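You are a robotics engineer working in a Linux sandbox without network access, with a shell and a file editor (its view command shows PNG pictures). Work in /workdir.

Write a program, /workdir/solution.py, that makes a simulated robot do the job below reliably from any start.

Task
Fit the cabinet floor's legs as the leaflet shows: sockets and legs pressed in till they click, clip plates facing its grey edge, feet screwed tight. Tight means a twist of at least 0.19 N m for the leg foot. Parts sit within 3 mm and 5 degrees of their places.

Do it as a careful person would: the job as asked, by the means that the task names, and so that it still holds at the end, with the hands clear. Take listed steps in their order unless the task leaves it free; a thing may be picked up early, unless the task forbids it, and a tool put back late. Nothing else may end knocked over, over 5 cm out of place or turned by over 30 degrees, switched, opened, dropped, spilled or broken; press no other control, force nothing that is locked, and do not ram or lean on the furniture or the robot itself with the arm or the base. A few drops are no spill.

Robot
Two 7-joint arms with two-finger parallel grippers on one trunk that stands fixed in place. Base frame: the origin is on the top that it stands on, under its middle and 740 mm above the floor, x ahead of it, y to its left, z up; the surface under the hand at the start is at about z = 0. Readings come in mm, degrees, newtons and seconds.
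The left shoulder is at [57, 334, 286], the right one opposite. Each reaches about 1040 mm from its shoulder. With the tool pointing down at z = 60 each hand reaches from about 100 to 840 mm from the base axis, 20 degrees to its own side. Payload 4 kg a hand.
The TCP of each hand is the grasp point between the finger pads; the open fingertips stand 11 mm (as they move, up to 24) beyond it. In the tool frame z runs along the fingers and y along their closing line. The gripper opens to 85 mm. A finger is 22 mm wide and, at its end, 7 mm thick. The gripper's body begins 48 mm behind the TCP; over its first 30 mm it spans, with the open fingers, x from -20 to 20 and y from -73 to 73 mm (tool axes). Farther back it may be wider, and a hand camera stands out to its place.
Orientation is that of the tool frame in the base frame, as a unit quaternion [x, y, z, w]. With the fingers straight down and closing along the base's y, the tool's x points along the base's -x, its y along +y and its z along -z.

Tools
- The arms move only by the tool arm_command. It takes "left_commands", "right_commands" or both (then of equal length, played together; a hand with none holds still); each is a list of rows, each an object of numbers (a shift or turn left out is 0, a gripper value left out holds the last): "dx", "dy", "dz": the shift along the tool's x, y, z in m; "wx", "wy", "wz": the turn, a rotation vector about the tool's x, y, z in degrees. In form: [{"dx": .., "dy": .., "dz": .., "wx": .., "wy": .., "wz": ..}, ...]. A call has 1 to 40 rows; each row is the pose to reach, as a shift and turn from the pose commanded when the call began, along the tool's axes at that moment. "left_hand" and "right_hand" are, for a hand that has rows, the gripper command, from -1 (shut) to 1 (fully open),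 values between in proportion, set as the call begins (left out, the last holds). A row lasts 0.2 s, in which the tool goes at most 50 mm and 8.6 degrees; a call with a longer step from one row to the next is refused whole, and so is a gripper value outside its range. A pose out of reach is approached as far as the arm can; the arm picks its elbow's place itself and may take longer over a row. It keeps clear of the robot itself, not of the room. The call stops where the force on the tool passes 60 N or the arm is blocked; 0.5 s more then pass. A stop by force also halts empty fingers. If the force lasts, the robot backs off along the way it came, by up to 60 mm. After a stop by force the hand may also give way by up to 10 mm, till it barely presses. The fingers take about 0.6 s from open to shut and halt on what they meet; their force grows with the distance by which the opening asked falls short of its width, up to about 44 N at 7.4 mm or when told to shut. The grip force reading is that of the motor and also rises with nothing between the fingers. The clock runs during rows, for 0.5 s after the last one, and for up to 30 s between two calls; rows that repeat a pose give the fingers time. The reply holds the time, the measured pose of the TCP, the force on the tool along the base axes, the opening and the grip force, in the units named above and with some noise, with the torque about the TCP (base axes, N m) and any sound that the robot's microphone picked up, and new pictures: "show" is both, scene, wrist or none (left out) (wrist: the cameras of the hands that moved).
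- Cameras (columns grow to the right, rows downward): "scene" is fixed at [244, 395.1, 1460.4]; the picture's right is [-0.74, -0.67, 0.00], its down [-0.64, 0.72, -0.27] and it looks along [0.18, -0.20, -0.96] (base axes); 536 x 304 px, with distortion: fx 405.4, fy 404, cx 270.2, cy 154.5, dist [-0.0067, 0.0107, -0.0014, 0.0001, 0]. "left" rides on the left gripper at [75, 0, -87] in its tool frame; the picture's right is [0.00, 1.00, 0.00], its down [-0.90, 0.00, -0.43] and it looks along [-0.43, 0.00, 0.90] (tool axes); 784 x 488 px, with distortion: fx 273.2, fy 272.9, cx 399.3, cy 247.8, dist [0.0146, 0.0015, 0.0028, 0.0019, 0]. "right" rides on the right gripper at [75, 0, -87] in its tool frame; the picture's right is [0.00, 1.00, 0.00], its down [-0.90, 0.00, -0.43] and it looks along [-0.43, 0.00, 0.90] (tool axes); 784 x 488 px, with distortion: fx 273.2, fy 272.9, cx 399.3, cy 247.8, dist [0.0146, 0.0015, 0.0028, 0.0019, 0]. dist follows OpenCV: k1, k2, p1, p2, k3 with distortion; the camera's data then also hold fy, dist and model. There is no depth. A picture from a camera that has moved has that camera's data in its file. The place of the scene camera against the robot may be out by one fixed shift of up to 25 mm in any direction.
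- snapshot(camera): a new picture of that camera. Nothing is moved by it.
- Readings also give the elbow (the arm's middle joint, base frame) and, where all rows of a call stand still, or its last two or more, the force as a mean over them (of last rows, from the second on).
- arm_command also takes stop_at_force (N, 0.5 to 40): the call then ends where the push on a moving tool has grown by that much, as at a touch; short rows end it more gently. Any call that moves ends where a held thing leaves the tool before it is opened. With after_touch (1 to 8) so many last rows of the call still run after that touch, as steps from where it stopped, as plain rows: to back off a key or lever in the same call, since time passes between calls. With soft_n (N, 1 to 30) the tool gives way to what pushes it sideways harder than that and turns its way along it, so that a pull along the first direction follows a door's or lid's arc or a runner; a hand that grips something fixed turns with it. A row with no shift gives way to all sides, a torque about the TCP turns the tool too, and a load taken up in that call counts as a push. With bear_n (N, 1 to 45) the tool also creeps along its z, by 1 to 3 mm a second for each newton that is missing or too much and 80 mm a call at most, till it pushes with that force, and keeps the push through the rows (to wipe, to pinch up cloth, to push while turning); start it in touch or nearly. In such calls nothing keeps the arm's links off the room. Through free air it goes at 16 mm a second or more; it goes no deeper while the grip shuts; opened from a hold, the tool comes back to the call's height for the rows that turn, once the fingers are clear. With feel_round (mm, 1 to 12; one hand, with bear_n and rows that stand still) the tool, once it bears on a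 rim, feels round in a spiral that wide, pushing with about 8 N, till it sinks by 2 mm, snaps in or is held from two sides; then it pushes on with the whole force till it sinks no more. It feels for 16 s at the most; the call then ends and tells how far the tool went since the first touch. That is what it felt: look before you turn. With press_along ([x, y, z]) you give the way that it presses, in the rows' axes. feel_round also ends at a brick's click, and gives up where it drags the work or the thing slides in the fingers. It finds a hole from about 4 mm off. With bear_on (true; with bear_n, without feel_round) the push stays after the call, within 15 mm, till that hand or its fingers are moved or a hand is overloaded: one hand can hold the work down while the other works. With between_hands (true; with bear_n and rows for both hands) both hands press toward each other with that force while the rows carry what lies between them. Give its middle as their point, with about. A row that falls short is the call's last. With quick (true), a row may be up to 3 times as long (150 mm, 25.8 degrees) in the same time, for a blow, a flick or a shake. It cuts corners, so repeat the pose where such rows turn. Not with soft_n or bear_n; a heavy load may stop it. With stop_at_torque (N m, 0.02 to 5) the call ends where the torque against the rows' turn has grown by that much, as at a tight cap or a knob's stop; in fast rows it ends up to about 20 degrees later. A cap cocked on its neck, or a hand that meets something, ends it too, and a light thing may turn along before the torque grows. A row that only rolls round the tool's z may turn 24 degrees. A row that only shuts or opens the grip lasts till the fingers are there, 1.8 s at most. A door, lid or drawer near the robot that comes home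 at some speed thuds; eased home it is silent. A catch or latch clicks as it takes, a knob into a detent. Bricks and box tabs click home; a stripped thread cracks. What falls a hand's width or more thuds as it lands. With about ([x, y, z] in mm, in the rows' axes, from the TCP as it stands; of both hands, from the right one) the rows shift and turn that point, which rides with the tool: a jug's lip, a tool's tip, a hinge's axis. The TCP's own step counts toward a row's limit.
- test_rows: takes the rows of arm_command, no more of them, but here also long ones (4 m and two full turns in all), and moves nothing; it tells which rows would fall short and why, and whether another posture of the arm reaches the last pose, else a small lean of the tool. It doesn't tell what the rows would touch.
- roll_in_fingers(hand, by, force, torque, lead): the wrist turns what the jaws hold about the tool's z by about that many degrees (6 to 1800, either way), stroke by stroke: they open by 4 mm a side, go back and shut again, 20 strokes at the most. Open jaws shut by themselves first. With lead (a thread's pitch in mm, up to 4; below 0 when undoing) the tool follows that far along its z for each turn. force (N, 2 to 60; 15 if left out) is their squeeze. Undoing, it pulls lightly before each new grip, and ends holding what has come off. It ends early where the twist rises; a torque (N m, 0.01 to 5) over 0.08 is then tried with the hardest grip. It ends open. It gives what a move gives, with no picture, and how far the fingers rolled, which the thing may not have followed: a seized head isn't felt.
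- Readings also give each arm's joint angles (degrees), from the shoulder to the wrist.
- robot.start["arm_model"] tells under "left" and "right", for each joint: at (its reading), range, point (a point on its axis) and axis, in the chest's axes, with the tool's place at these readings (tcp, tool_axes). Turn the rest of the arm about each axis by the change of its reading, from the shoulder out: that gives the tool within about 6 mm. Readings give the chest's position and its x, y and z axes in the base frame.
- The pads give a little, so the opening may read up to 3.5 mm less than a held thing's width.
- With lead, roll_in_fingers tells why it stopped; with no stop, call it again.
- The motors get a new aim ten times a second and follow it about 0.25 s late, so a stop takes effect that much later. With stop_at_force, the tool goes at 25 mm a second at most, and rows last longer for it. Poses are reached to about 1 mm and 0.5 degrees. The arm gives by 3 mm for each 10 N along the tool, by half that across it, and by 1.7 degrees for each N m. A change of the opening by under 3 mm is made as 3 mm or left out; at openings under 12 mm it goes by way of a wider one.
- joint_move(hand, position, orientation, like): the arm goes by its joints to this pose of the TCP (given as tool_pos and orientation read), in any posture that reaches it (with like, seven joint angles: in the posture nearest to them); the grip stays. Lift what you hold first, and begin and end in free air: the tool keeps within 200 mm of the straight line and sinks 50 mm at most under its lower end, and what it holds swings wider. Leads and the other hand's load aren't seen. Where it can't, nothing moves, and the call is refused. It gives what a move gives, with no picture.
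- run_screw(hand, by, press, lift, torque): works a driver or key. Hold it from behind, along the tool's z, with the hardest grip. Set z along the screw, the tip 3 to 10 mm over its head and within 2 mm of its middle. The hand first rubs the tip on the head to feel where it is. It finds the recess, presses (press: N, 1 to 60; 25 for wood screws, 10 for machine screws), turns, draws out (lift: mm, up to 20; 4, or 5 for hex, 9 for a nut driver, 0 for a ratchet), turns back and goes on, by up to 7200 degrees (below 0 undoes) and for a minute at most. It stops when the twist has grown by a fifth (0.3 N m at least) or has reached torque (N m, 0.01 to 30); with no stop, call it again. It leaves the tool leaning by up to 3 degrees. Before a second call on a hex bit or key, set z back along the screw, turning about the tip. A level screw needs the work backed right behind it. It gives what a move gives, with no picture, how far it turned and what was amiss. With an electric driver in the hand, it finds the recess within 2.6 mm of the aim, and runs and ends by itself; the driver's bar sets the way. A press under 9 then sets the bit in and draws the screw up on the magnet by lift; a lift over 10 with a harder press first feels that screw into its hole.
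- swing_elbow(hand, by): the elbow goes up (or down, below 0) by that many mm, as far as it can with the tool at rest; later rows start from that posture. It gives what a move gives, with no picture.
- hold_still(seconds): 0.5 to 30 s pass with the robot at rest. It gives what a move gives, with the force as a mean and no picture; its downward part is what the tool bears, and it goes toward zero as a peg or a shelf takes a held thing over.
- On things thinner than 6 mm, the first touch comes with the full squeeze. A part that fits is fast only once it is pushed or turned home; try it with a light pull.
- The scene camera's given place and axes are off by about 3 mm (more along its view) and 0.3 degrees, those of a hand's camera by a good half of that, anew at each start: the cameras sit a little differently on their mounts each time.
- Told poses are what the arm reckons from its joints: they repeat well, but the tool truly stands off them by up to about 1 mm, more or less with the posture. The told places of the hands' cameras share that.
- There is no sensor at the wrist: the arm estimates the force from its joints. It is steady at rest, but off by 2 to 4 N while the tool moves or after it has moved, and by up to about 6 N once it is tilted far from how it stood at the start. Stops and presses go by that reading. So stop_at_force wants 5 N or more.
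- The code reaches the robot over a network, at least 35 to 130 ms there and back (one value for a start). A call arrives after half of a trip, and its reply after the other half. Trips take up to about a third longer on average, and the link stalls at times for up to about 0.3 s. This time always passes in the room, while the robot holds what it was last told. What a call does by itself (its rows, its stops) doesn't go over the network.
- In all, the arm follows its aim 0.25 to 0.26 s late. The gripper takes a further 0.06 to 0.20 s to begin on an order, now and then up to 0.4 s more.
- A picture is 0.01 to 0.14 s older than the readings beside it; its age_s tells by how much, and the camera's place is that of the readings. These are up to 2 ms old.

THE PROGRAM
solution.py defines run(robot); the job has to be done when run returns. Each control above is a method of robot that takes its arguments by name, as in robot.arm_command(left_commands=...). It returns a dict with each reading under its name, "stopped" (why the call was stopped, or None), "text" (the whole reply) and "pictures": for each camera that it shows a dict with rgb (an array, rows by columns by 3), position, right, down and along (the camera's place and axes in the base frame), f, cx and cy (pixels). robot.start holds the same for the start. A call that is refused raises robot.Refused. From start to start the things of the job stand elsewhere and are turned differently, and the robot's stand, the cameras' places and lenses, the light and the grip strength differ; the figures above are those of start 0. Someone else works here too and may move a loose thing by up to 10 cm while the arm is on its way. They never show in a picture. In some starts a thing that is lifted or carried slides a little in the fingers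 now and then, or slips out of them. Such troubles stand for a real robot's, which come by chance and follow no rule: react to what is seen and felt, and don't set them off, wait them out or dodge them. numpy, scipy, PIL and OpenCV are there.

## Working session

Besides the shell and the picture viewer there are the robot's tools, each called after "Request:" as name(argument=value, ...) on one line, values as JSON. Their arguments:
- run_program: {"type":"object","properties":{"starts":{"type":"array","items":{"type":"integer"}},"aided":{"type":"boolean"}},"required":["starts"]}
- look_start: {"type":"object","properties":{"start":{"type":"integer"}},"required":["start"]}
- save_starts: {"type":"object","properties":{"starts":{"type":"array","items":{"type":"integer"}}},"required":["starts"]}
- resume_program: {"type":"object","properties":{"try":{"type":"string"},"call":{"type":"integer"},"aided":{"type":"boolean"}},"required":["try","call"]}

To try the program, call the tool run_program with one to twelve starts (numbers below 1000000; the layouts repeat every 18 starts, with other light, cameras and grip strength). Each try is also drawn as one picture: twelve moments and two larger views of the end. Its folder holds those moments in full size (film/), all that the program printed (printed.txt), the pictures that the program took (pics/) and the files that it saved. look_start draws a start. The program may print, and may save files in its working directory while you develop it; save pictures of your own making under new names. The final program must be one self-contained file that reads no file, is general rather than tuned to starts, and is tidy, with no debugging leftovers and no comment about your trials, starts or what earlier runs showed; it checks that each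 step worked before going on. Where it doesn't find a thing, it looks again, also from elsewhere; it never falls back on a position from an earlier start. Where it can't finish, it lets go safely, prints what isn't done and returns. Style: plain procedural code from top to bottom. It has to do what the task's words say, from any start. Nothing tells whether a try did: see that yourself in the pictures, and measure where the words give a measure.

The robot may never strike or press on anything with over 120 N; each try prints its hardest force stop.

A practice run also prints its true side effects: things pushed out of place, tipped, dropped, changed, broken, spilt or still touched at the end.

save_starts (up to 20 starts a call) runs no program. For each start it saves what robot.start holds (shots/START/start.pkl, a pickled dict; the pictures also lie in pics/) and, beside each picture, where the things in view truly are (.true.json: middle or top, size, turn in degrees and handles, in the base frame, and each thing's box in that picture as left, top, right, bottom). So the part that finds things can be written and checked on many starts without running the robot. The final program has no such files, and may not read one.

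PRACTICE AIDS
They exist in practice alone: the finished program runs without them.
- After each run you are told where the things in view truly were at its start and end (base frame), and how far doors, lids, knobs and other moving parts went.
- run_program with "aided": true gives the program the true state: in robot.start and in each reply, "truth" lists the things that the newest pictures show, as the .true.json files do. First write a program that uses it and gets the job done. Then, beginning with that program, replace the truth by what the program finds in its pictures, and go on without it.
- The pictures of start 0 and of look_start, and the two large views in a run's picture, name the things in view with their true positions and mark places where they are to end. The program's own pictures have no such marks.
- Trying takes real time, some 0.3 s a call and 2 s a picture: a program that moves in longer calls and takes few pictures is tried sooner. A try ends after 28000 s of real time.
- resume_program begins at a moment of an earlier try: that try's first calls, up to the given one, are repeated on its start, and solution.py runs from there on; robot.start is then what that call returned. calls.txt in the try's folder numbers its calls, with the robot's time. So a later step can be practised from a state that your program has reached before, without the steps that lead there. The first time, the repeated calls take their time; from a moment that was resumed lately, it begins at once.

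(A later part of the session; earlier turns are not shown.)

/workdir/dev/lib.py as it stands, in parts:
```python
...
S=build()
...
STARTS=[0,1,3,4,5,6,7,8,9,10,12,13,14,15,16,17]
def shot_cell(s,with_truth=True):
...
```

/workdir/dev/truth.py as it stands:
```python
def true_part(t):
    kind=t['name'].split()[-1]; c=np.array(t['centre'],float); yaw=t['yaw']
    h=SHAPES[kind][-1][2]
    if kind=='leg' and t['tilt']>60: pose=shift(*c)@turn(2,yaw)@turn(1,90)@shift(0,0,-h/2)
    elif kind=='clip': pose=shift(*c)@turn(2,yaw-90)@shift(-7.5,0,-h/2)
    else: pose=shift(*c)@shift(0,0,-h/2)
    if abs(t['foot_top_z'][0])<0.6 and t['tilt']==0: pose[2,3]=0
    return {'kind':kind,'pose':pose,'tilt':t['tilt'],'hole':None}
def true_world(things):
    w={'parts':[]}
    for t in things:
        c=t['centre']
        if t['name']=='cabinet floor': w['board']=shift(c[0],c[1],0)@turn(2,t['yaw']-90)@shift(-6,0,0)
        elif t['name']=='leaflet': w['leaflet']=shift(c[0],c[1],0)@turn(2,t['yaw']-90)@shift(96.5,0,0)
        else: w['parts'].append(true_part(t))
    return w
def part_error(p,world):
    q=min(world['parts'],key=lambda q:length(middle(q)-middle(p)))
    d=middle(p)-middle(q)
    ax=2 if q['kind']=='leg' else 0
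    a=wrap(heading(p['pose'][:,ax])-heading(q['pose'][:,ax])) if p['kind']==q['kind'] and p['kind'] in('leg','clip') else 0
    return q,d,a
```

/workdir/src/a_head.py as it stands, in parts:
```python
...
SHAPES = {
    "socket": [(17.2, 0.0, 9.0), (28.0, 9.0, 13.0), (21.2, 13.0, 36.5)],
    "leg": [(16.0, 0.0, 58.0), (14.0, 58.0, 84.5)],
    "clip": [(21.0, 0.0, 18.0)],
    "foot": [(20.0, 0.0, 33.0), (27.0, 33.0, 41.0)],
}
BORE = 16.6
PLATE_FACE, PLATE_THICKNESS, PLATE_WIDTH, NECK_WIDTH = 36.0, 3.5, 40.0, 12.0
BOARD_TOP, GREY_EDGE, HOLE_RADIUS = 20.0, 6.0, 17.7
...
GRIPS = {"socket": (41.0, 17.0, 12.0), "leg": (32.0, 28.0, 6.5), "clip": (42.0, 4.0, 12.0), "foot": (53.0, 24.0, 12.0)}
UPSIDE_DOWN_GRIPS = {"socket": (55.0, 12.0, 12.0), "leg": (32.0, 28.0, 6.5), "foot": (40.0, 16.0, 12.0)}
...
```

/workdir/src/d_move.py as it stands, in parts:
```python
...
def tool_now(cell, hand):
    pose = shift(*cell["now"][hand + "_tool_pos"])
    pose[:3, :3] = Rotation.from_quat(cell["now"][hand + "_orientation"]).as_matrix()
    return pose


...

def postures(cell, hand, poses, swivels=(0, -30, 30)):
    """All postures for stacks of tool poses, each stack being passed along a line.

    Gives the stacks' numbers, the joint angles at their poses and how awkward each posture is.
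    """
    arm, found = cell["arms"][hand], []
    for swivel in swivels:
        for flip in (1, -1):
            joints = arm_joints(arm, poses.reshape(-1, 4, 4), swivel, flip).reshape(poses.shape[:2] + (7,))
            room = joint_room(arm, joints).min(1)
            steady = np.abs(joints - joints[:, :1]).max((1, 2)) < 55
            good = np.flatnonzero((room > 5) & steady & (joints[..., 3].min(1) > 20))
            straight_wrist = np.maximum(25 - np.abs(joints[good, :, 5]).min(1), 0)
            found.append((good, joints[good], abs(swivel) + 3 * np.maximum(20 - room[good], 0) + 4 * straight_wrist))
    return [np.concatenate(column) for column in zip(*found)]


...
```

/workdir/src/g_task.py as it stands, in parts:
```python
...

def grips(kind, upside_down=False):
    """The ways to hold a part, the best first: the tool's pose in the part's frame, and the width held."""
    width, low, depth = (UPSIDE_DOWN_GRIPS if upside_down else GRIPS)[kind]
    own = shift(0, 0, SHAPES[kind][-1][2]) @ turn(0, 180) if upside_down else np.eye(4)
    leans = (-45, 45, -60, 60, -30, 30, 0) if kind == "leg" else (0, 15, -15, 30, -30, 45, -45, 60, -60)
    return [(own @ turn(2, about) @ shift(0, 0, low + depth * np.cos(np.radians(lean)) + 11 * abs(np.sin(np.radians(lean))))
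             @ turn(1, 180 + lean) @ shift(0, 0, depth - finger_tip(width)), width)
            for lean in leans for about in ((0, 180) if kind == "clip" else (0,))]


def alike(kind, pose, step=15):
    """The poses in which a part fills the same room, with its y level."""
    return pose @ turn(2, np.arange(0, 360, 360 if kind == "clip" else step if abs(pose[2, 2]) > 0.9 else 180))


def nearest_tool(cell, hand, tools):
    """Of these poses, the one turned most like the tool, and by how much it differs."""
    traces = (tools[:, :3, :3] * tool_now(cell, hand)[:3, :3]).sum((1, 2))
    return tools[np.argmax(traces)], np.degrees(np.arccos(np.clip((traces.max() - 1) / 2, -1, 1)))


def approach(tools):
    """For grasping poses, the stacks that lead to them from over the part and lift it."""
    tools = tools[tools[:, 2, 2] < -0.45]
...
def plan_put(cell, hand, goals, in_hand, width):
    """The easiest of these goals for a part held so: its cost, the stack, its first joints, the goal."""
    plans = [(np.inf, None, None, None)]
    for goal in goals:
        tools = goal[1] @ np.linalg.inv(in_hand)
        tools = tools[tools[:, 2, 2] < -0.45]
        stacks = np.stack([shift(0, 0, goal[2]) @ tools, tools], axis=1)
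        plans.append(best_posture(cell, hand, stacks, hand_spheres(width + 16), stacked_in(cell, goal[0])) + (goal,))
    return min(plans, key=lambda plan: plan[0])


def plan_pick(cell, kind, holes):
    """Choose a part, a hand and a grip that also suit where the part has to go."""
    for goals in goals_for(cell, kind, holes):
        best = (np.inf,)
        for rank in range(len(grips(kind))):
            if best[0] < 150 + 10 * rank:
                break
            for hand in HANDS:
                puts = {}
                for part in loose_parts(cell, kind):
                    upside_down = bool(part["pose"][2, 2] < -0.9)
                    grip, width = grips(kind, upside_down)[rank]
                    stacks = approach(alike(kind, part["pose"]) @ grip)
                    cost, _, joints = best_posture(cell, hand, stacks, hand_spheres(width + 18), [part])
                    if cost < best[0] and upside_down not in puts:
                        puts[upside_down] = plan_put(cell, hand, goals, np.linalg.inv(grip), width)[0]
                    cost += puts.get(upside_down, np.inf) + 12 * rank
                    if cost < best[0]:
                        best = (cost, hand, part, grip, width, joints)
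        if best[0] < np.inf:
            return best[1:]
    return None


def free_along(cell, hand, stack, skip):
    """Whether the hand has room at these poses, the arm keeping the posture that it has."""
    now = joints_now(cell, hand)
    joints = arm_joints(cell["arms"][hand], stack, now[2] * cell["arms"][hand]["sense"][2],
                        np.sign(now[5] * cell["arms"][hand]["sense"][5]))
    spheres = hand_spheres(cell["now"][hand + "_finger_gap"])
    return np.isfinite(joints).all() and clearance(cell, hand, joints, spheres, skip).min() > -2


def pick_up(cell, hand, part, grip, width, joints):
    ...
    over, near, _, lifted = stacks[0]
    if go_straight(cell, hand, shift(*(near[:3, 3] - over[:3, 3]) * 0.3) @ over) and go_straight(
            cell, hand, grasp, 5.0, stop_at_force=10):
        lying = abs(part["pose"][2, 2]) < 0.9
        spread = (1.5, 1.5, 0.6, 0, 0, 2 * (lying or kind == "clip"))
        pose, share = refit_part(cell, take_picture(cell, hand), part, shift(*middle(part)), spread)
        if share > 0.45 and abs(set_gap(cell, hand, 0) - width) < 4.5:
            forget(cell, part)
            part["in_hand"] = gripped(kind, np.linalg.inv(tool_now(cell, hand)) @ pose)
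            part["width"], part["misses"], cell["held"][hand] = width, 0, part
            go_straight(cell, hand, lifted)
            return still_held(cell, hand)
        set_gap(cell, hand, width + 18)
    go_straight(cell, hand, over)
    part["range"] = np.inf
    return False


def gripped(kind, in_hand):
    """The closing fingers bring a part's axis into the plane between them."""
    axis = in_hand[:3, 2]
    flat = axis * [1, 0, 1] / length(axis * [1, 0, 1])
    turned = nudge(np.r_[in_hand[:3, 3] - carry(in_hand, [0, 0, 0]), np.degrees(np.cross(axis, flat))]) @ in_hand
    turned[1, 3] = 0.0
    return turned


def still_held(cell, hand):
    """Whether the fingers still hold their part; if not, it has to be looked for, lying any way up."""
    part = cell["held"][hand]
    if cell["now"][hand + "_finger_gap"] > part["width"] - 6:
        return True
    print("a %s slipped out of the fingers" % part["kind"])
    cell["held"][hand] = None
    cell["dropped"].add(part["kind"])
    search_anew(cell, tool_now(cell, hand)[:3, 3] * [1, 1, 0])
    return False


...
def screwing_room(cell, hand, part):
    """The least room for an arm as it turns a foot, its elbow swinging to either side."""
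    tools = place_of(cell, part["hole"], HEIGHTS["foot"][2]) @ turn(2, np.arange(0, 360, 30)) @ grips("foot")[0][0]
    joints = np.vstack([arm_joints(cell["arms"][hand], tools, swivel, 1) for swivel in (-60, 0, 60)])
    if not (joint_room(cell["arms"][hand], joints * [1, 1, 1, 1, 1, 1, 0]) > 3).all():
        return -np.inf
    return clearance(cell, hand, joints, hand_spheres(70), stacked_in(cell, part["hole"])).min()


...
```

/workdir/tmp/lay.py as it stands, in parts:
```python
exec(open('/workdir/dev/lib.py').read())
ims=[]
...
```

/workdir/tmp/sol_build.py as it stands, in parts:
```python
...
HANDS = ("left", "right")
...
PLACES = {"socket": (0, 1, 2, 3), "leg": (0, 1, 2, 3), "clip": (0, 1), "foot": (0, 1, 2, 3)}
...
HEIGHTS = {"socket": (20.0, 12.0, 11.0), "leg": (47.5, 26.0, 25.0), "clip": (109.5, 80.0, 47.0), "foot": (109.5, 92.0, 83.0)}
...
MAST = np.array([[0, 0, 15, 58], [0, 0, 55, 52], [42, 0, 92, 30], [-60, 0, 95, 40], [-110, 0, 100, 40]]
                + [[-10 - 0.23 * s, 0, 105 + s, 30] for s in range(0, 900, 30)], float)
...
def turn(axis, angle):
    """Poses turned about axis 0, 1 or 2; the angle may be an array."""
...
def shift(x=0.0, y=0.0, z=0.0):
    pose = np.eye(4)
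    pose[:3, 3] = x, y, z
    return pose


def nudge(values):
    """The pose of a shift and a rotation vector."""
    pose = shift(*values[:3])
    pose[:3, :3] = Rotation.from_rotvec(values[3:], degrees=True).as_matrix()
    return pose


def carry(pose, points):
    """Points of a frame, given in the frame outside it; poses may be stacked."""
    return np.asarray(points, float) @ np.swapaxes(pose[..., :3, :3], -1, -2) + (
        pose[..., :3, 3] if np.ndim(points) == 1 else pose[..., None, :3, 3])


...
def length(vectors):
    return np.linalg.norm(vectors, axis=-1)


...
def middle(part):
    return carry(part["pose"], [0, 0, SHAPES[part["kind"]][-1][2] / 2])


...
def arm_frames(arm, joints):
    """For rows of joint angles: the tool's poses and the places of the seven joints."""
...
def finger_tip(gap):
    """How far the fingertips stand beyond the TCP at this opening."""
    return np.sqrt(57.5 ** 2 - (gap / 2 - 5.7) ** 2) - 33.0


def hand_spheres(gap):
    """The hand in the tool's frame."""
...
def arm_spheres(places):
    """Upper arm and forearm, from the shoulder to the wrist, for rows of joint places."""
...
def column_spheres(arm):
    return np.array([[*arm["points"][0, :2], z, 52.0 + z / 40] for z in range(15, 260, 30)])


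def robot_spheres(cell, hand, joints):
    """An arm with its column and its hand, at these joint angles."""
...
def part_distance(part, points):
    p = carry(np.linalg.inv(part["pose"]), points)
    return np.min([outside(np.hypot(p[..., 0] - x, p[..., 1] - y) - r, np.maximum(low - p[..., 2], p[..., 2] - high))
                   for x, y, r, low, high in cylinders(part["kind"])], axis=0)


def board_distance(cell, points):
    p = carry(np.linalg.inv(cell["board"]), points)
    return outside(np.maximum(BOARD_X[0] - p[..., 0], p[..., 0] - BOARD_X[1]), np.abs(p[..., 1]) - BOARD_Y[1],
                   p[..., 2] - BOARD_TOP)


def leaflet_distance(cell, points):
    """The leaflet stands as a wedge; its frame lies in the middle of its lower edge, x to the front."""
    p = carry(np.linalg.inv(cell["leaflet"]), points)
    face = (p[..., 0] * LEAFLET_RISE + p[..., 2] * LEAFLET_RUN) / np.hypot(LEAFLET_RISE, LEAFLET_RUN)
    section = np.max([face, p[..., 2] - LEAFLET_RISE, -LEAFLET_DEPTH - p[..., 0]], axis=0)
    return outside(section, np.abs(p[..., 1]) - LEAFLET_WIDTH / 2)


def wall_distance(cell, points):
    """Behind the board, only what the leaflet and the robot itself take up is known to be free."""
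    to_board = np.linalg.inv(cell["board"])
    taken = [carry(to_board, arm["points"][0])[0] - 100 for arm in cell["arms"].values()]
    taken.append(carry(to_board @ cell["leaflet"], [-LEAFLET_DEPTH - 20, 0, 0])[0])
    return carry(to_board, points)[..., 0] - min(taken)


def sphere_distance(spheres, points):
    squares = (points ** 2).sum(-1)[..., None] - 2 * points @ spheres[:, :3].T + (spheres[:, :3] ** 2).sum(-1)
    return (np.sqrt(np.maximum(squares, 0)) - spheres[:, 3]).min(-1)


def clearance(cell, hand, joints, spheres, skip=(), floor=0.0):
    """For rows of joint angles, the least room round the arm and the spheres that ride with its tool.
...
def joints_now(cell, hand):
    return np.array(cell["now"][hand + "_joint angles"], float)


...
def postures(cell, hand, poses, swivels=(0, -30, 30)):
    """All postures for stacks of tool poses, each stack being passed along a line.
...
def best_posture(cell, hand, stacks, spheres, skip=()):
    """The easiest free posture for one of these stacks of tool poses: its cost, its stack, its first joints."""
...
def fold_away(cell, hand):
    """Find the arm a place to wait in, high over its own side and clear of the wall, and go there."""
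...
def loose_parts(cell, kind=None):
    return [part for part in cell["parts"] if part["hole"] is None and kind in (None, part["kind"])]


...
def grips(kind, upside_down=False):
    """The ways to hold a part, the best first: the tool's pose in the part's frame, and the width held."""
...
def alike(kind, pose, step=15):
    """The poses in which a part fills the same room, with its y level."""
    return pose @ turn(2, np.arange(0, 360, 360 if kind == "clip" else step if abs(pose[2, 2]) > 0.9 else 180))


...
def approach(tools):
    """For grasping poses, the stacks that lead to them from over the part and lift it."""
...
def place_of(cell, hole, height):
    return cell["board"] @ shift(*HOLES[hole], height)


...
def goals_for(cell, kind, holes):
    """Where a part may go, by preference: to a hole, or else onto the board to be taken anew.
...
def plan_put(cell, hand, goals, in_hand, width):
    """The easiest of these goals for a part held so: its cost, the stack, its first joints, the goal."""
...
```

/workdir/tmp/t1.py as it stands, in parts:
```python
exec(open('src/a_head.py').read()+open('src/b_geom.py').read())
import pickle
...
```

View /workdir/tmp/lay.png

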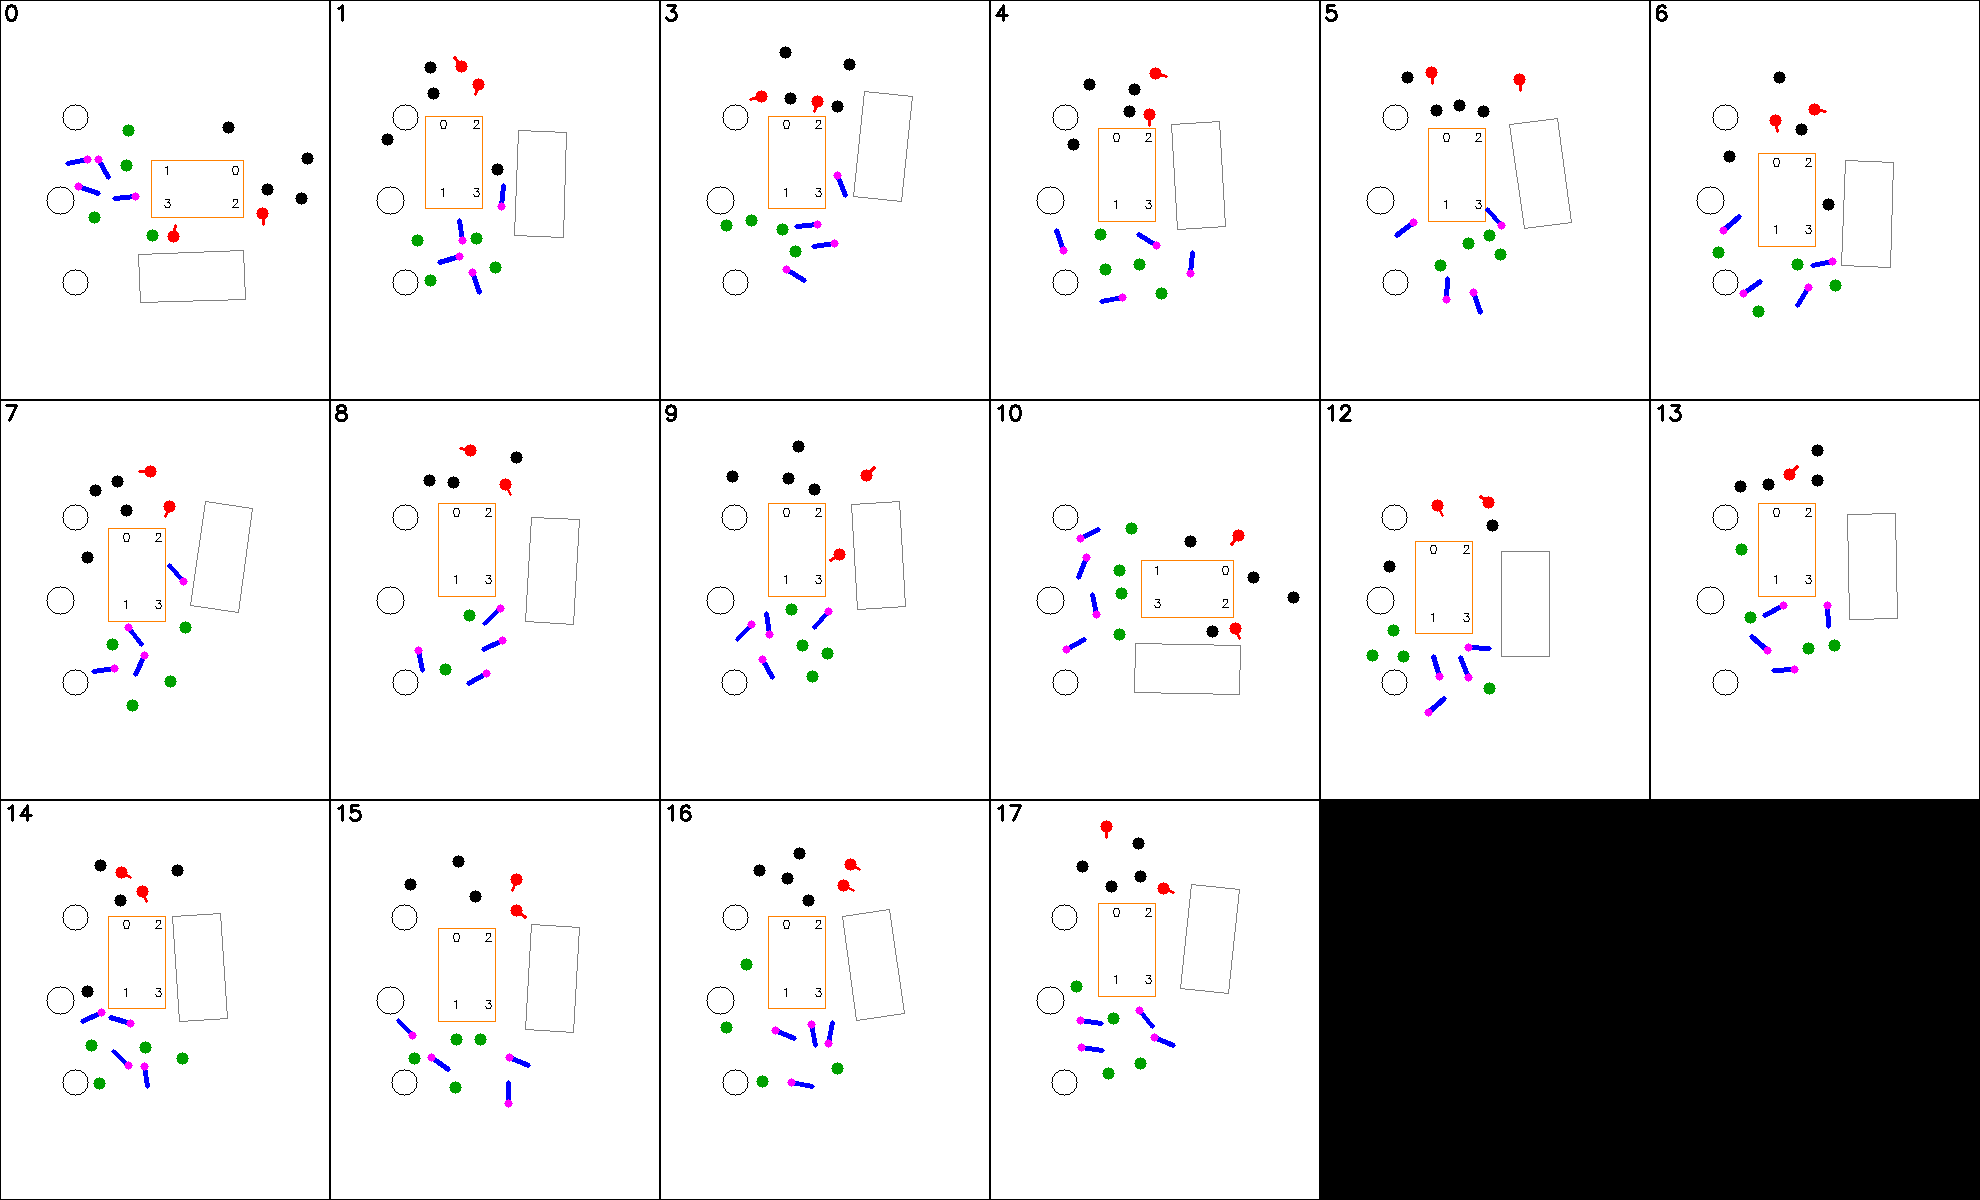

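```bash
cd /workdir; cat > dev/why.py <<'E'
def why(cell,hand,joints,spheres,skip=(),floor=0.0):
    arm, other = cell["arms"][hand], HANDS[hand == "left"]
    tool, places = arm_frames(arm, joints)
    links, link_radii = arm_spheres(places)
    riding, radii = carry(tool, spheres[:, :3]), spheres[:, 3]
    points, sizes = np.concatenate([links[:, 2:], riding], axis=1), np.r_[link_radii[2:], radii]
    d={'mast':sphere_distance(MAST,points)-10-sizes,'other':sphere_distance(robot_spheres(cell, other, cell["rest"][other]),points)-10-sizes,
       'table':4*(points[...,2]-floor-sizes),'leaflet':leaflet_distance(cell, points) - 8 - sizes,'wall':wall_distance(cell, points) - sizes,'board':4*(board_distance(cell, points) - sizes)}
    for part in cell['parts']:
        if not any(part is k for k in skip): d[part['kind']+str(middle(part)[:2].round().astype(int).tolist())]=part_distance(part,points)-sizes
    d['column']=sphere_distance(column_spheres(arm), riding)-10-radii
    d['self']=(length(riding[:, :, None] - links[:, None, :5]) - link_radii[:5]).min(-1)-10-radii
    k=min(d,key=lambda k:d[k].min()); i=np.unravel_index(np.argmin(d[k]),d[k].shape)
    n=i[1]-(0 if k in('column','self') else len(link_radii)-2)
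    return '%s %.0f at %d %s'%(k,d[k].min(),i[0],('link%d'%i[1]) if n<0 else spheres[n].round().astype(int).tolist())
def best_why(cell,hand,stacks,spheres,skip=(),swivels=(0,-30,30)):
    if len(stacks)==0: return 'none'
    numbers,joints,costs=postures(cell,hand,stacks,swivels)
    if len(numbers)==0: return 'no IK'
    room=np.array([clearance(cell,hand,j,spheres,skip).min() for j in joints]); k=np.argmax(room)
    return why(cell,hand,joints[k],spheres,skip)+' q'+str(joints[k,0].round().astype(int).tolist())
E
cat > tmp/p2.py <<'E'
exec(open('/workdir/dev/lib.py').read()); exec(open('/workdir/dev/why.py').read())
def fake_go(cell,hand,goal):
    cell['now'][hand+'_joint angles']=np.array(goal); return True
S.go_to=fake_go
for s in [int(a) for a in sys.argv[2:]] or STARTS:
    cell,st,truth=shot_cell(s)
    for h in HANDS: fold_away(cell,h)
    kinds=list(PLACES); kind=sys.argv[1]
    for k in kinds[:kinds.index(kind)]:
        for p,hole in zip(loose_parts(cell,k),PLACES[k]): p.update(hole=hole,pose=place_of(cell,hole,HEIGHTS[k][2]))
    for part in loose_parts(cell,kind):
        ok=[]; out=[]
        for hand in HANDS:
            for grip,width in grips(kind):
                lean=round(np.degrees(np.arcsin(grip[2,0])))
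                stacks=approach(alike(kind,part['pose'])@grip)
                c=best_posture(cell,hand,stacks,hand_spheres(width+18),[part])[0]
                if c<np.inf: ok.append('%s%+d'%(hand[0],lean))
                else: out.append('   %s%+d '%(hand[0],lean)+best_why(cell,hand,stacks,hand_spheres(width+18),[part]))
        print(s,kind,middle(part).round(),' '.join(ok))
        if not ok: print('\n'.join(out))
    for hole in PLACES[kind]:
        ok=[]
        for hand in HANDS:
            for grip,width in grips(kind):
                if plan_put(cell,hand,goals_for(cell,kind,[hole])[0],np.linalg.inv(grip),width)[0]<np.inf: ok.append('%s%+d'%(hand[0],round(np.degrees(np.arcsin(grip[2,0])))))
        print(s,'hole',hole,' '.join(ok))
E
python3 tmp/p2.py leg 0 1 4 6
```

```text
0 leg [ 70. 153.  16.] l-45 l+45 r-45 r+45 r-60 r+60
0 leg [259.   9.  16.] l-45 l-60 l+60 r-45 r-60 r+60
0 leg [175. 126.  16.] 
   l-45 no IK
   l+45 no IK
   l-60 no IK
   l+60 no IK
   l-30 no IK
   l+30 no IK
   l+0 none
   r-45 other -120 at 1 link10 q[91, 69, 0, 43, -159, -109, 28]
   r+45 other -120 at 1 link10 q[91, 69, 0, 43, -159, -109, -152]
   r-60 other -64 at 0 link10 q[87, 54, 0, 64, -165, -88, 27]
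   r+60 other -64 at 0 link10 q[87, 54, 0, 64, -165, -88, -153]
   r-30 no IK
   r+30 no IK
   r+0 none
0 leg [114.  39.  16.] 
   l-45 mast -42 at 1 [-5, 55, -45, 9] q[111, 38, -30, 137, -115, -65, 1]
   l+45 mast -42 at 1 [5, -55, -45, 9] q[111, 38, -30, 137, 65, 65, 1]
   l-60 no IK
   l+60 no IK
   l-30 mast -52 at 2 [-5, 62, -76, 9] q[143, 48, 0, 132, -124, -60, 0]
   l+30 table -75 at 2 [83, -9, -99, 21] q[165, 52, 30, 133, 41, 43, 20]
   l+0 none
   r-45 mast -42 at 1 [-5, 55, -45, 9] q[95, 51, -30, 96, -132, -86, 13]
   r+45 mast -42 at 1 [5, -55, -45, 9] q[95, 51, -30, 96, 48, 86, 13]
   r-60 mast -42 at 2 [-5, 62, -76, 9] q[105, 36, 0, 105, -152, -60, 37]
   r+60 mast -42 at 2 [5, -62, -76, 9] q[105, 36, 0, 105, -152, -60, -143]
   r-30 mast -51 at 2 [-5, 62, -76, 9] q[135, 61, 30, 88, -162, -78, 41]
   r+30 table -74 at 2 [83, -9, -99, 21] q[135, 61, 30, 88, -162, -78, -139]
   r+0 none
0 hole 0 l-45 l+45 l-60 l+60 l-30 l+30 l+0 r-45 r+45 r-60 r+60 r-30 r+30
0 hole 1 l-45 l+45 l-60 l+60 l-30 l+30 l+0 r-45 r+45 r-60 r+60 r-30 r+30 r+0
0 hole 2 l-45 l+45 l-60 l+60 l-30 l+30 r-45 r+45 r-60 r+60 r-30 r+30 r+0
0 hole 3 l-45 l+45 l-60 l+60 l-30 l+30 l+0 r-45 r+45 r-60 r+60 r-30 r+30 r+0
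1 leg [ 283. -122.   16.] 
   l-45 no IK
   l+45 no IK
   l-60 foot[345, -152] -4 at 2 [-5, 33, -14, 8] q[68, 64, 0, 42, 7, 103, -167]
   l+60 foot[345, -152] -4 at 2 [5, -33, -14, 8] q[60, 67, -30, 41, 30, 106, 2]
   l-30 no IK
   l+30 no IK
   l+0 none
   r-45 no IK
   r+45 no IK
   r-60 no IK
   r+60 no IK
   r-30 foot[345, -152] -9 at 2 [-7, 43, -26, 8] q[-23, 48, 0, 136, 119, -58, 4]
   r+30 table -76 at 2 [83, -9, -99, 21] q[-23, 48, 0, 136, -61, 58, 4]
   r+0 none
1 leg [451.  16.  16.] l-45 l+45 l-60 l+60 r-45 r+45 r-60 r+60 r-30
1 leg [ 343. -328.   16.] l-45 l+45 l-60 l+60 l-30 r-45 r+45 r-60 r+60 r-30
1 leg [ 237. -238.   16.] l-45 l-60 l+60 l-30 r-45 r-60 r+60 r-30
1 hole 0 l-45 l+45 l-60 l+60 l-30 l+30 r-45 r+45 r-60 r+60 r-30 r+30 r+0
1 hole 1 l-45 l+45 l-60 l+60 l-30 l+30 l+0 r-45 r+45 r-60 r+60 r-30 r+30 r+0
1 hole 2 l-45 l+45 l-60 l+60 l-30 l+30 l+0 r-45 r+45 r-60 r+60 r-30 r+30 r+0
1 hole 3 l-45 l+45 l-60 l+60 l-30 l+30 l+0 r-45 r+45 r-60 r+60 r-30 r+30 r+0
4 leg [  41. -161.   16.] 
   l-45 no IK
   l+45 no IK
   l-60 other -81 at 2 link10 q[97, 63, 30, 49, 151, -103, -3]
   l+60 other -81 at 2 link10 q[76, 65, -30, 48, -166, -100, 152]
   l-30 no IK
   l+30 no IK
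   l+0 none
   r-45 no IK
   r+45 no IK
   r-60 no IK
   r+60 no IK
   r-30 no IK
   r+30 no IK
   r+0 none
4 leg [ 391. -161.   16.] r-45 r+45 r-60 r+60
4 leg [ 247. -399.   16.] r-45 r+45 r-60 r+60 r-30
4 leg [ 565. -252.   16.] r-45 r+45 r-60 r+60 r-30
4 hole 0 l-45 l+45 l-60 l+60 l-30 l+30 r-45 r+45 r-60 r+60 r-30 r+30 r+0
4 hole 1 l-45 l+45 l-60 l+60 l-30 l+30 l+0 r-45 r+45 r-60 r+60 r-30 r+30 r+0
4 hole 2 l-45 l+45 l-60 l+60 l-30 l+30 l+0 r-45 r+45 r-60 r+60 r-30 r+30 r+0
4 hole 3 l-45 l+45 l-60 l+60 l-30 l+30 l+0 r-45 r+45 r-60 r+60 r-30 r+30 r+0
6 leg [ 85. -95.  16.] l-45 l+45 l-60 l+60
6 leg [ 168. -350.   16.] 
   l-45 no IK
   l+45 no IK
   l-60 no IK
   l+60 no IK
   l-30 no IK
   l+30 no IK
   l+0 none
   r-45 no IK
   r+45 no IK
   r-60 no IK
   r+60 no IK
   r-30 no IK
   r+30 no IK
   r+0 none
6 leg [ 450. -255.   16.] r-60
6 leg [ 371. -385.   16.] l-45 l-60 l+60 r-45 r-60 r+60
6 hole 0 l-45 l+45 l-60 l+60 l-30 l+30 l+0 r-45 r+45 r-60 r+60 r-30 r+30 r+0
6 hole 1 l-45 l+45 l-60 l+60 l-30 l+30 l+0 r-45 r+45 r-60 r+60 r-30 r+30 r+0
6 hole 2 l-45 l+45 l-60 l+60 l-30 l+30 l+0 r-45 r+45 r-60 r+60 r-30 r+30 r+0
6 hole 3 l-45 l+45 l-60 l+60 l-30 l+30 l+0 r-45 r+45 r-60 r+60 r-30 r+30 r+0
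```

```bash
cd /workdir; python3 tmp/p2.py clip 0 10; python3 tmp/p2.py socket 0 1 10 12 14 | cut -c1-200
```

```text
0 clip [ 455. -146.    9.] l+0 l+0 l+15 l-15 l+30 l-30 l+45 r+0 r+0 r+15 r+15 r-15 r+30 r-30 r+45
0 clip [809. -55.   9.] 
   l+0 no IK
   l+0 no IK
   l+15 no IK
   l+15 no IK
   l-15 no IK
   l-15 no IK
   l+30 no IK
   l+30 no IK
   l-30 no IK
   l-30 no IK
   l+45 no IK
   l+45 no IK
   l-45 no IK
   l-45 no IK
   l+60 no IK
   l+60 no IK
   l-60 no IK
   l-60 no IK
   r+0 no IK
   r+0 no IK
   r+15 no IK
   r+15 no IK
   r-15 no IK
   r-15 no IK
   r+30 no IK
   r+30 no IK
   r-30 no IK
   r-30 no IK
   r+45 no IK
   r+45 no IK
   r-45 no IK
   r-45 no IK
   r+60 no IK
   r+60 no IK
   r-60 no IK
   r-60 no IK
0 hole 0 l+0 l+0 l+15 l-15 l+30 l-30 l+45 l-45 l+60 l-60 r+30
0 hole 1 l+0 l+0 l+15 l+15 l-15 l-15 l+30 l+30 l-30 l+45 l-45 l+60 l-60 r+0 r+0 r+15 r+15 r-15 r-15 r+30 r+30 r-30
10 clip [ 742. -113.    9.] 
   l+0 no IK
   l+0 no IK
   l+15 no IK
   l+15 no IK
   l-15 no IK
   l-15 no IK
   l+30 no IK
   l+30 leg[685, -28] -10 at 2 [-41, 0, -110, 22] q[24, 64, 0, 44, 153, -54, -121]
   l-30 leg[685, -28] -5 at 2 [83, -9, -99, 21] q[24, 64, 0, 44, 153, -54, 59]
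   l-30 no IK
   l+45 no IK
   l+45 leg[685, -28] -26 at 2 [0, 0, -112, 40] q[32, 62, 30, 64, -83, 56, 99]
   l-45 leg[685, -28] -26 at 2 [0, 0, -112, 40] q[32, 62, 30, 64, -83, 56, -81]
   l-45 no IK
   l+60 no IK
   l+60 leg[685, -28] -30 at 2 [0, 0, -112, 40] q[14, 62, 0, 74, -90, 46, 127]
   l-60 board -153 at 2 [83, -9, -99, 21] q[29, 65, 30, 75, -108, 64, -57]
   l-60 no IK
   r+0 no IK
   r+0 no IK
   r+15 no IK
   r+15 no IK
   r-15 no IK
   r-15 no IK
   r+30 no IK
   r+30 no IK
   r-30 no IK
   r-30 no IK
   r+45 no IK
   r+45 no IK
   r-45 no IK
   r-45 no IK
   r+60 no IK
   r+60 no IK
   r-60 no IK
   r-60 no IK
10 clip [753. 256.   9.] l+0 l+0 l+15 l-15 l+30 l-30 l+45 r+45
10 hole 0 l+0 l+0 l+15 l-15 l+30 l-30 l+45 l-45 l+60 l-60 r+30
10 hole 1 l+0 l+0 l+15 l+15 l-15 l-15 l+30 l+30 l-30 l+45 l-45 l+60 l-60 r+0 r+0 r+15 r+15 r-15 r-15 r+30 r+30 r-30
0 socket [990. 167.  18.] l+45 l-45 l+60
0 socket [672. 292.  18.] l+0 l+15 l-15 l+30 l-30 l+45 l-45 l+60 r+30 r-30 r+45 r-45 r+60
0 socket [830.  43.  18.] l+30 l-30 l+45 l-45 l+60 r+30 r-30 r+45 r-45 r+60
0 socket [967.   5.  18.] l+60 r+60
0 hole 0 l+0 l+15 l-15 l+30 l-30 l+45 l-45 l+60 l-60 r+15 r-15 r+30 r-30 r+45 r-45 r+60
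0 hole 1 l+0 l+15 l-15 l+30 l-30 l+45 l-45 l+60 l-60 r+0 r+15 r-15 r+30 r-30 r+45 r-45 r+60 r-60
0 hole 2 l+15 l-15 l+30 l-30 l+45 l-45 l+60 l-60 r+0 r+15 r-15 r+30 r-30 r+45 r-45 r+60 r-60
0 hole 3 l+0 l+15 l-15 l+30 l-30 l+45 l-45 l+60 l-60 r+0 r+15 r-15 r+30 r-30 r+45 r-45 r+60 r-60
1 socket [173. 425.  18.] l+30 l-30 l+45 l-45 l+60 r+15 r-15 r+30 r-30 r+45 r-45 r+60
1 socket [160. 532.  18.] l+15 l-15 l+30 l-30 l+45 l-45 l+60 r+45 r-45 r+60
1 socket [428. 123.  18.] l+0 l+15 l-15 l+30 l-30 l+45 l-45 l+60 r+0 r+15 r-15 r+30 r-30 r+45 r-45 r+60
1 socket [-12. 241.  18.] l+30 l-30 l+45 l-45 l+60 r-15 r+30 r-30 r+45 r-45 r+60
1 hole 0 l+30 l-30 l+45 l-45 l+60 l-60 r+0 r+15 r-15 r+30 r-30 r+45 r-45 r+60
1 hole 1 l+0 l+15 l-15 l+30 l-30 l+45 l-45 l+60 l-60 r+0 r+15 r-15 r+30 r-30 r+45 r-45 r+60 r-60
1 hole 2 l+0 l+15 l-15 l+30 l-30 l+45 l-45 l+60 l-60 r+0 r+15 r-15 r+30 r-30 r+45 r-45 r+60 r-60
1 hole 3 l+0 l+15 l-15 l+30 l-30 l+45 l-45 l+60 l-60 r+0 r+15 r-15 r+30 r-30 r+45 r-45 r+60 r-60
10 socket [974.  12.  18.] l+60 r+60
10 socket [812.  92.  18.] l+15 l-15 l+30 l-30 l+45 l-45 l+60 r+30 r-30 r+45 r-45 r+60
10 socket [562. 235.  18.] l+0 l+15 l-15 l+30 l-30 l+45 l-45 l+60 r+15 r-15 r+30 r-30 r+45 r-45 r+60
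10 socket [ 651. -127.   18.] l+15 l-15 l+30 l-30 l+45 l-45 l+60 r+0 r+15 r-15 r+30 r-30 r+45 r-45 r+60
10 hole 0 l+0 l+15 l-15 l+30 l-30 l+45 l-45 l+60 l-60 r+15 r-15 r+30 r-30 r+45 r-45 r+60
10 hole 1 l+0 l+15 l-15 l+30 l-30 l+45 l-45 l+60 l-60 r+0 r+15 r-15 r+30 r-30 r+45 r-45 r+60 r-60
10 hole 2 l+15 l-15 l+30 l-30 l+45 l-45 l+60 r+0 r+15 r-15 r+30 r-30 r+45 r-45 r+60
10 hole 3 l+0 l+15 l-15 l+30 l-30 l+45 l-45 l+60 l-60 r+0 r+15 r-15 r+30 r-30 r+45 r-45 r+60
12 socket [450. 300.  18.] l+0 l+15 l-15 l+30 l-30 l+45 l-45 l+60 r+15 r-15 r+30 r-30 r+45 r-45 r+60
12 socket [ 38. 134.  18.] l+15 l+30 l-30 l+45 l-45 l+60 r+0 r+15 r-15 r+30 r-30 r+45 r-45 r+60
12 hole 0 l+15 l-15 l+30 l-30 l+45 l-45 l+60 l-60 r+0 r+15 r-15 r+30 r-30 r+45 r-45 r+60 r-60
12 hole 1 l+0 l+15 l-15 l+30 l-30 l+45 l-45 l+60 r+0 r+15 r-15 r+30 r-30 r+45 r-45 r+60 r-60
12 hole 2 l+0 l+15 l-15 l+30 l-30 l+45 l-45 l+60 l-60 r+0 r+15 r-15 r+30 r-30 r+45 r-45 r+60
12 hole 3 l+0 l+15 l-15 l+30 l-30 l+45 l-45 l+60 l-60 r+0 r+15 r-15 r+30 r-30 r+45 r-45 r+60
14 socket [108.  34.  18.] l+15 l-15 l+30 l-30 l+45 l-45 l+60 r+15 r-15 r+30 r-30 r+45 r-45 r+60
14 socket [162. 539.  18.] l+15 l-15 l+30 l-30 l+45 l-45 l+60 r+45 r-45 r+60
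14 socket [242. 400.  18.] l+15 l-15 l+30 l-30 l+45 l-45 l+60 r+15 r-15 r+30 r-30 r+45 r-45 r+60
14 socket [471. 519.  18.] l+0 l+15 l-15 l+30 l-30 l+45 l-45 l+60 r+45 r-45 r+60
14 hole 0 l+15 l-15 l+30 l-30 l+45 l-45 l+60 r+0 r+15 r-15 r+30 r-30 r+45 r-45 r+60 r-60
14 hole 1 l+0 l+15 l-15 l+30 l-30 l+45 l-45 l+60 l-60 r+0 r+15 r-15 r+30 r-30 r+45 r-45 r+60 r-60
14 hole 2 l+0 l+15 l-15 l+30 l-30 l+45 l-45 l+60 l-60 r+0 r+15 r-15 r+30 r-30 r+45 r-45 r+60
14 hole 3 l+0 l+15 l-15 l+30 l-30 l+45 l-45 l+60 l-60 r+0 r+15 r-15 r+30 r-30 r+45 r-45 r+60 r-60
```

```bash
cd /workdir; python3 - <<'E'
import re
p='src/g_task.py'; s=open(p).read()
old=s[s.index('def grips('):s.index('def alike(')]
new='''def grips(kind, upside_down=False):
    """The ways to hold a part, the best first: how awkward each is, the tool's pose in the part's frame, the width held.

    The fingers always close across the part's axis; the tool leans from that axis.
    """
    width, low, depth = (UPSIDE_DOWN_GRIPS if upside_down else GRIPS)[kind]
    own = shift(0, 0, SHAPES[kind][-1][2]) @ turn(0, 180) if upside_down else np.eye(4)
    holds, ways = [(0, own @ shift(0, 0, low), width)], []
    if kind == "leg":
        holds.append((200, own @ shift(0, 0, 3), width))
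    if kind == "clip":
        holds = [(30 * (about % 180 > 0), turn(2, about) @ holds[0][1], width) for about in (0, 180, 25, -25, 155, -155)]
        holds += [(40, shift(PLATE_FACE - CLIP_LENGTH / 2, 0, low) @ turn(2, about), CLIP_LENGTH) for about in (90, -90)]
    for cost, hold, width in holds:
        for lean in (0, 15, 30, 45, 60, 90, 110, 130):
            rise = depth * abs(np.cos(np.radians(lean))) + 11 * np.sin(np.radians(lean))
            ways += [(cost + 4 * abs(lean - 45 * (kind == "leg")),
                      hold @ shift(0, 0, rise) @ turn(1, 180 + signed) @ shift(0, 0, depth - finger_tip(width)), width)
                     for signed in {lean, -lean}]
    return sorted(ways, key=lambda way: way[0])


'''
s=s.replace(old,new)
old=s[s.index('def plan_pick('):s.index('def free_along(')]
new='''def plan_pick(cell, kind, holes):
    """Choose a part, a hand and a grip that also suit where the part has to go."""
    ways = sorted([(part,) + way for part in loose_parts(cell, kind) for way in grips(kind, part["pose"][2, 2] < -0.9)],
                  key=lambda way: way[1])
    for goals in goals_for(cell, kind, holes):
        best, puts = (np.inf,), {}
        for part, awkward, grip, width in ways:
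            for hand in HANDS if best[0] > awkward + 60 else ():
                key = (hand, grip.tobytes())
                if puts.get(key) == np.inf:
                    continue
                stacks = approach(alike(kind, part["pose"]) @ grip)
                cost, _, joints = best_posture(cell, hand, stacks, hand_spheres(width + 16), [part])
                if awkward + cost < best[0]:
                    if key not in puts:
                        puts[key] = plan_put(cell, hand, goals, np.linalg.inv(grip), width)[0]
                    best = min(best, (awkward + cost + puts[key], hand, part, grip, width, joints), key=lambda plan: plan[0])
        if best[0] < np.inf:
            return best[1:]
    return None


'''
s=s.replace(old,new)
s=s.replace('width + 18','width + 16').replace('grips("foot")[0][0]','grips("foot")[0][1]')
s=s.replace('''part["in_hand"] = gripped(kind, np.linalg.inv(tool_now(cell, hand)) @ pose)''','''part["in_hand"] = gripped(np.linalg.inv(tool_now(cell, hand)) @ pose, grip)''')
old=s[s.index('def gripped('):s.index('def still_held(')]
new='''def gripped(in_hand, grip):
    """The closing fingers bring a part midway between them, with its axis along their faces."""
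    axis = in_hand[:3, 2]
    flat = axis * [1, 0, 1] / length(axis * [1, 0, 1])
    turned = nudge(np.r_[0, 0, 0, np.degrees(np.cross(axis, flat))]) @ in_hand
    turned[:3, 3] = in_hand[0, 3], np.linalg.inv(grip)[1, 3], in_hand[2, 3]
    return turned


'''
s=s.replace(old,new)
open(p,'w').write(s)
p='src/a_head.py'; s=open(p).read()
s=s.replace("PLATE_FACE, PLATE_THICKNESS, PLATE_WIDTH, NECK_WIDTH = 36.0, 3.5, 40.0, 12.0","CLIP_LENGTH, PLATE_FACE, PLATE_THICKNESS, PLATE_WIDTH, NECK_WIDTH = 57.0, 36.0, 3.5, 40.0, 12.0")
open(p,'w').write(s)
p='src/d_move.py'; s=open(p).read()
s=s.replace("swivels=(0, -30, 30)","swivels=(0, -30, 30, -65, 65)")
open(p,'w').write(s)
for p in('tmp/p2.py',):
    s=open(p).read().replace('for grip,width in grips','for _,grip,width in grips').replace('width+18','width+16').replace('round(np.degrees(np.arcsin(grip[2,0])))','round(np.degrees(np.arctan2(grip[2,0],-grip[2,2])))')
    open(p,'w').write(s)
p='tmp/p1.py'; s=open(p).read().replace('width+18','width+16').replace('round(np.degrees(np.arcsin(grip[2,0])))','round(np.degrees(np.arctan2(grip[2,0],-grip[2,2])))'); open(p,'w').write(s)
E
python3 tmp/p1.py 0 1 3 4 5 6 10
```

```text
== 0 14 [np.float64(-50.0), np.float64(15.0)]
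s:l+0>0(10,0.2s) s:l-30>2(8,0.1s) [via1]s:l-45>1(24,0.6s) [via1][via1]s:l+60>3(25,0.7s) 
l:l-45>3(17,0.2s) [via1]l:l-45>1(21,0.4s) [via1]l:r+90>STAGE(19,1.2s) l:l+45>0(16,0.2s) [via1][via1]l:l-110>STAGE(21,1.2s) l:r+45>2(15,0.1s) 
[via1][via1]c:r+0>1(17,0.7s) [via1][via1]c:r+30>STAGE(11,1.0s) c:l+0>0(17,0.3s) 
[via1]f:l+0>3(18,0.3s) screw [68, 52] [via1]f:r+0>1(19,0.5s) screw [50, 50] [via1]f:r-15>2(24,0.4s) screw [-99, 63] f:r-15>0(34,0.1s) screw [50, -99] 

== 1 14 [np.float64(-50.0), np.float64(-50.0)]
s:l+0>3(10,0.5s) s:l-15>2(29,0.4s) s:l-30>1(32,0.5s) [NO WAY][NO WAY]s:l-30>0(75,6.4s) 
[via1]l:l-45>1(18,0.4s) [via1]l:l-45>3(20,0.2s) [via1][via1]l:l-45>2(29,0.9s) [via1][via1]l:l+60>0(58,1.0s) 
[via1][via1]c:l+0>1(33,1.0s) [via1]c:l-30>0(49,0.5s) 
f:l+0>3(14,0.2s) screw [68, 68] f:l+0>1(15,0.2s) screw [50, 50] [via1]f:l+0>2(70,0.3s) screw [68, 68] [via1]f:l-30>0(50,0.6s) screw [-99, -26] 

== 3 14 [np.float64(-50.0), np.float64(-50.0)]
s:l+0>3(32,0.1s) s:l+0>1(30,0.1s) s:l-15>2(19,0.2s) s:l-15>0(53,0.1s) 
[via1]l:l-45>3(18,0.3s) [via1]l:l-45>1(34,0.3s) [via1][via1]l:r+45>2(18,1.3s) [via1]l:l-60>0(40,1.6s) 
[via1][via1]c:l+0>1(25,0.9s) [via1]c:l-30>0(16,0.5s) 
[via1]f:l+0>1(18,0.2s) screw [68, 63] f:l+0>3(12,0.1s) screw [50, 50] [via1]f:l+0>2(34,0.4s) screw [68, 68] [via1][via1]f:l-15>0(54,0.5s) screw [-99, 22] 

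== 4 14 [np.float64(-50.0), np.float64(-50.0)]
s:l+15>2(17,0.5s) s:l-15>3(24,0.3s) s:l-30>0(29,0.4s) s:l-30>1(16,0.4s) 
[via1]l:r-45>3(23,0.5s) [via1][via1]l:r-45>1(22,0.5s) [via1][via1]l:r-45>2(21,0.8s) [via1]l:l-90>STAGE(22,0.6s) l:l-60>0(17,0.1s) 
[via1]c:l+0>1(41,0.4s) [via1][via1]c:l-15>0(48,0.6s) 
[via1]f:l+0>1(9,0.2s) screw [52, 68] f:l+0>3(19,0.1s) screw [50, 50] [via1]f:l+0>2(37,0.3s) screw [68, 68] f:r+0>0(40,0.1s) screw [-99, 21] 

== 5 14 [np.float64(-50.0), np.float64(-50.0)]
s:l+0>2(25,0.3s) s:l-15>3(25,0.2s) s:r+0>0(18,0.1s) [via1][via1]s:r-45>1(19,0.6s) 
[via1]l:r-45>1(20,0.3s) [via1][via1]l:r+45>2(21,0.8s) [via1]l:r+45>3(35,1.6s) [via1][via1]l:r+90>STAGE(11,1.1s) [via1]l:r-60>0(65,0.6s) 
[via1][via1]c:l+0>1(38,1.2s) [via1]c:l-15>0(67,0.4s) 
f:l+0>3(11,0.1s) screw [68, 68] f:l+0>1(19,0.1s) screw [50, 50] f:l+0>2(39,0.1s) screw [68, 68] [via1][via1]f:l-15>0(40,0.6s) screw [-99, 21] 

== 6 14 [np.float64(-50.0), np.float64(-50.0)]
s:r+0>2(10,0.4s) s:r+0>0(10,0.1s) s:r+0>3(34,0.1s) [via1]s:r-30>1(32,0.3s) 
[via1]l:r-45>3(24,1.4s) [via1][NO WAY][via1]l:l-45>1(21,5.6s) [via1][via1]l:r-60>0(70,0.9s) [via1][via1]l:l-110>STAGE(16,1.1s) [via1]l:l-45>2(26,0.2s) 
[via1][via1]c:l+0>1(37,0.8s) c:r+0>0(22,0.2s) 
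f:r+0>3(17,0.2s) screw [68, 68] [via1]f:r+0>2(29,0.5s) screw [68, 68] f:r-30>1(26,0.4s) screw [16, 50] f:r-30>0(15,0.3s) screw [50, 16] 

== 10 14 [np.float64(-50.0), np.float64(15.0)]
s:r+0>2(11,0.1s) s:r-15>0(8,0.2s) [via1]s:r-30>3(19,0.4s) [via1][via1]s:r+60>1(19,0.5s) 
[via1][via1]l:r+60>1(16,0.6s) [NO WAY][NO WAY]l:l+45>2(19,5.9s) [via1][via1]l:l-90>STAGE(24,1.7s) l:l-45>0(21,0.1s) [via1]l:r-110>STAGE(15,0.6s) [via1]l:r-45>3(20,0.2s) 
c:l+0>0(15,0.2s) [via1]c:r+15>1(66,0.6s) 
f:r+0>3(10,0.1s) screw [68, 52] f:r+0>1(10,0.1s) screw [50, 50] [via1]f:r-15>2(26,0.5s) screw [-99, 52] f:r-15>0(31,0.1s) screw [50, -99] 
```

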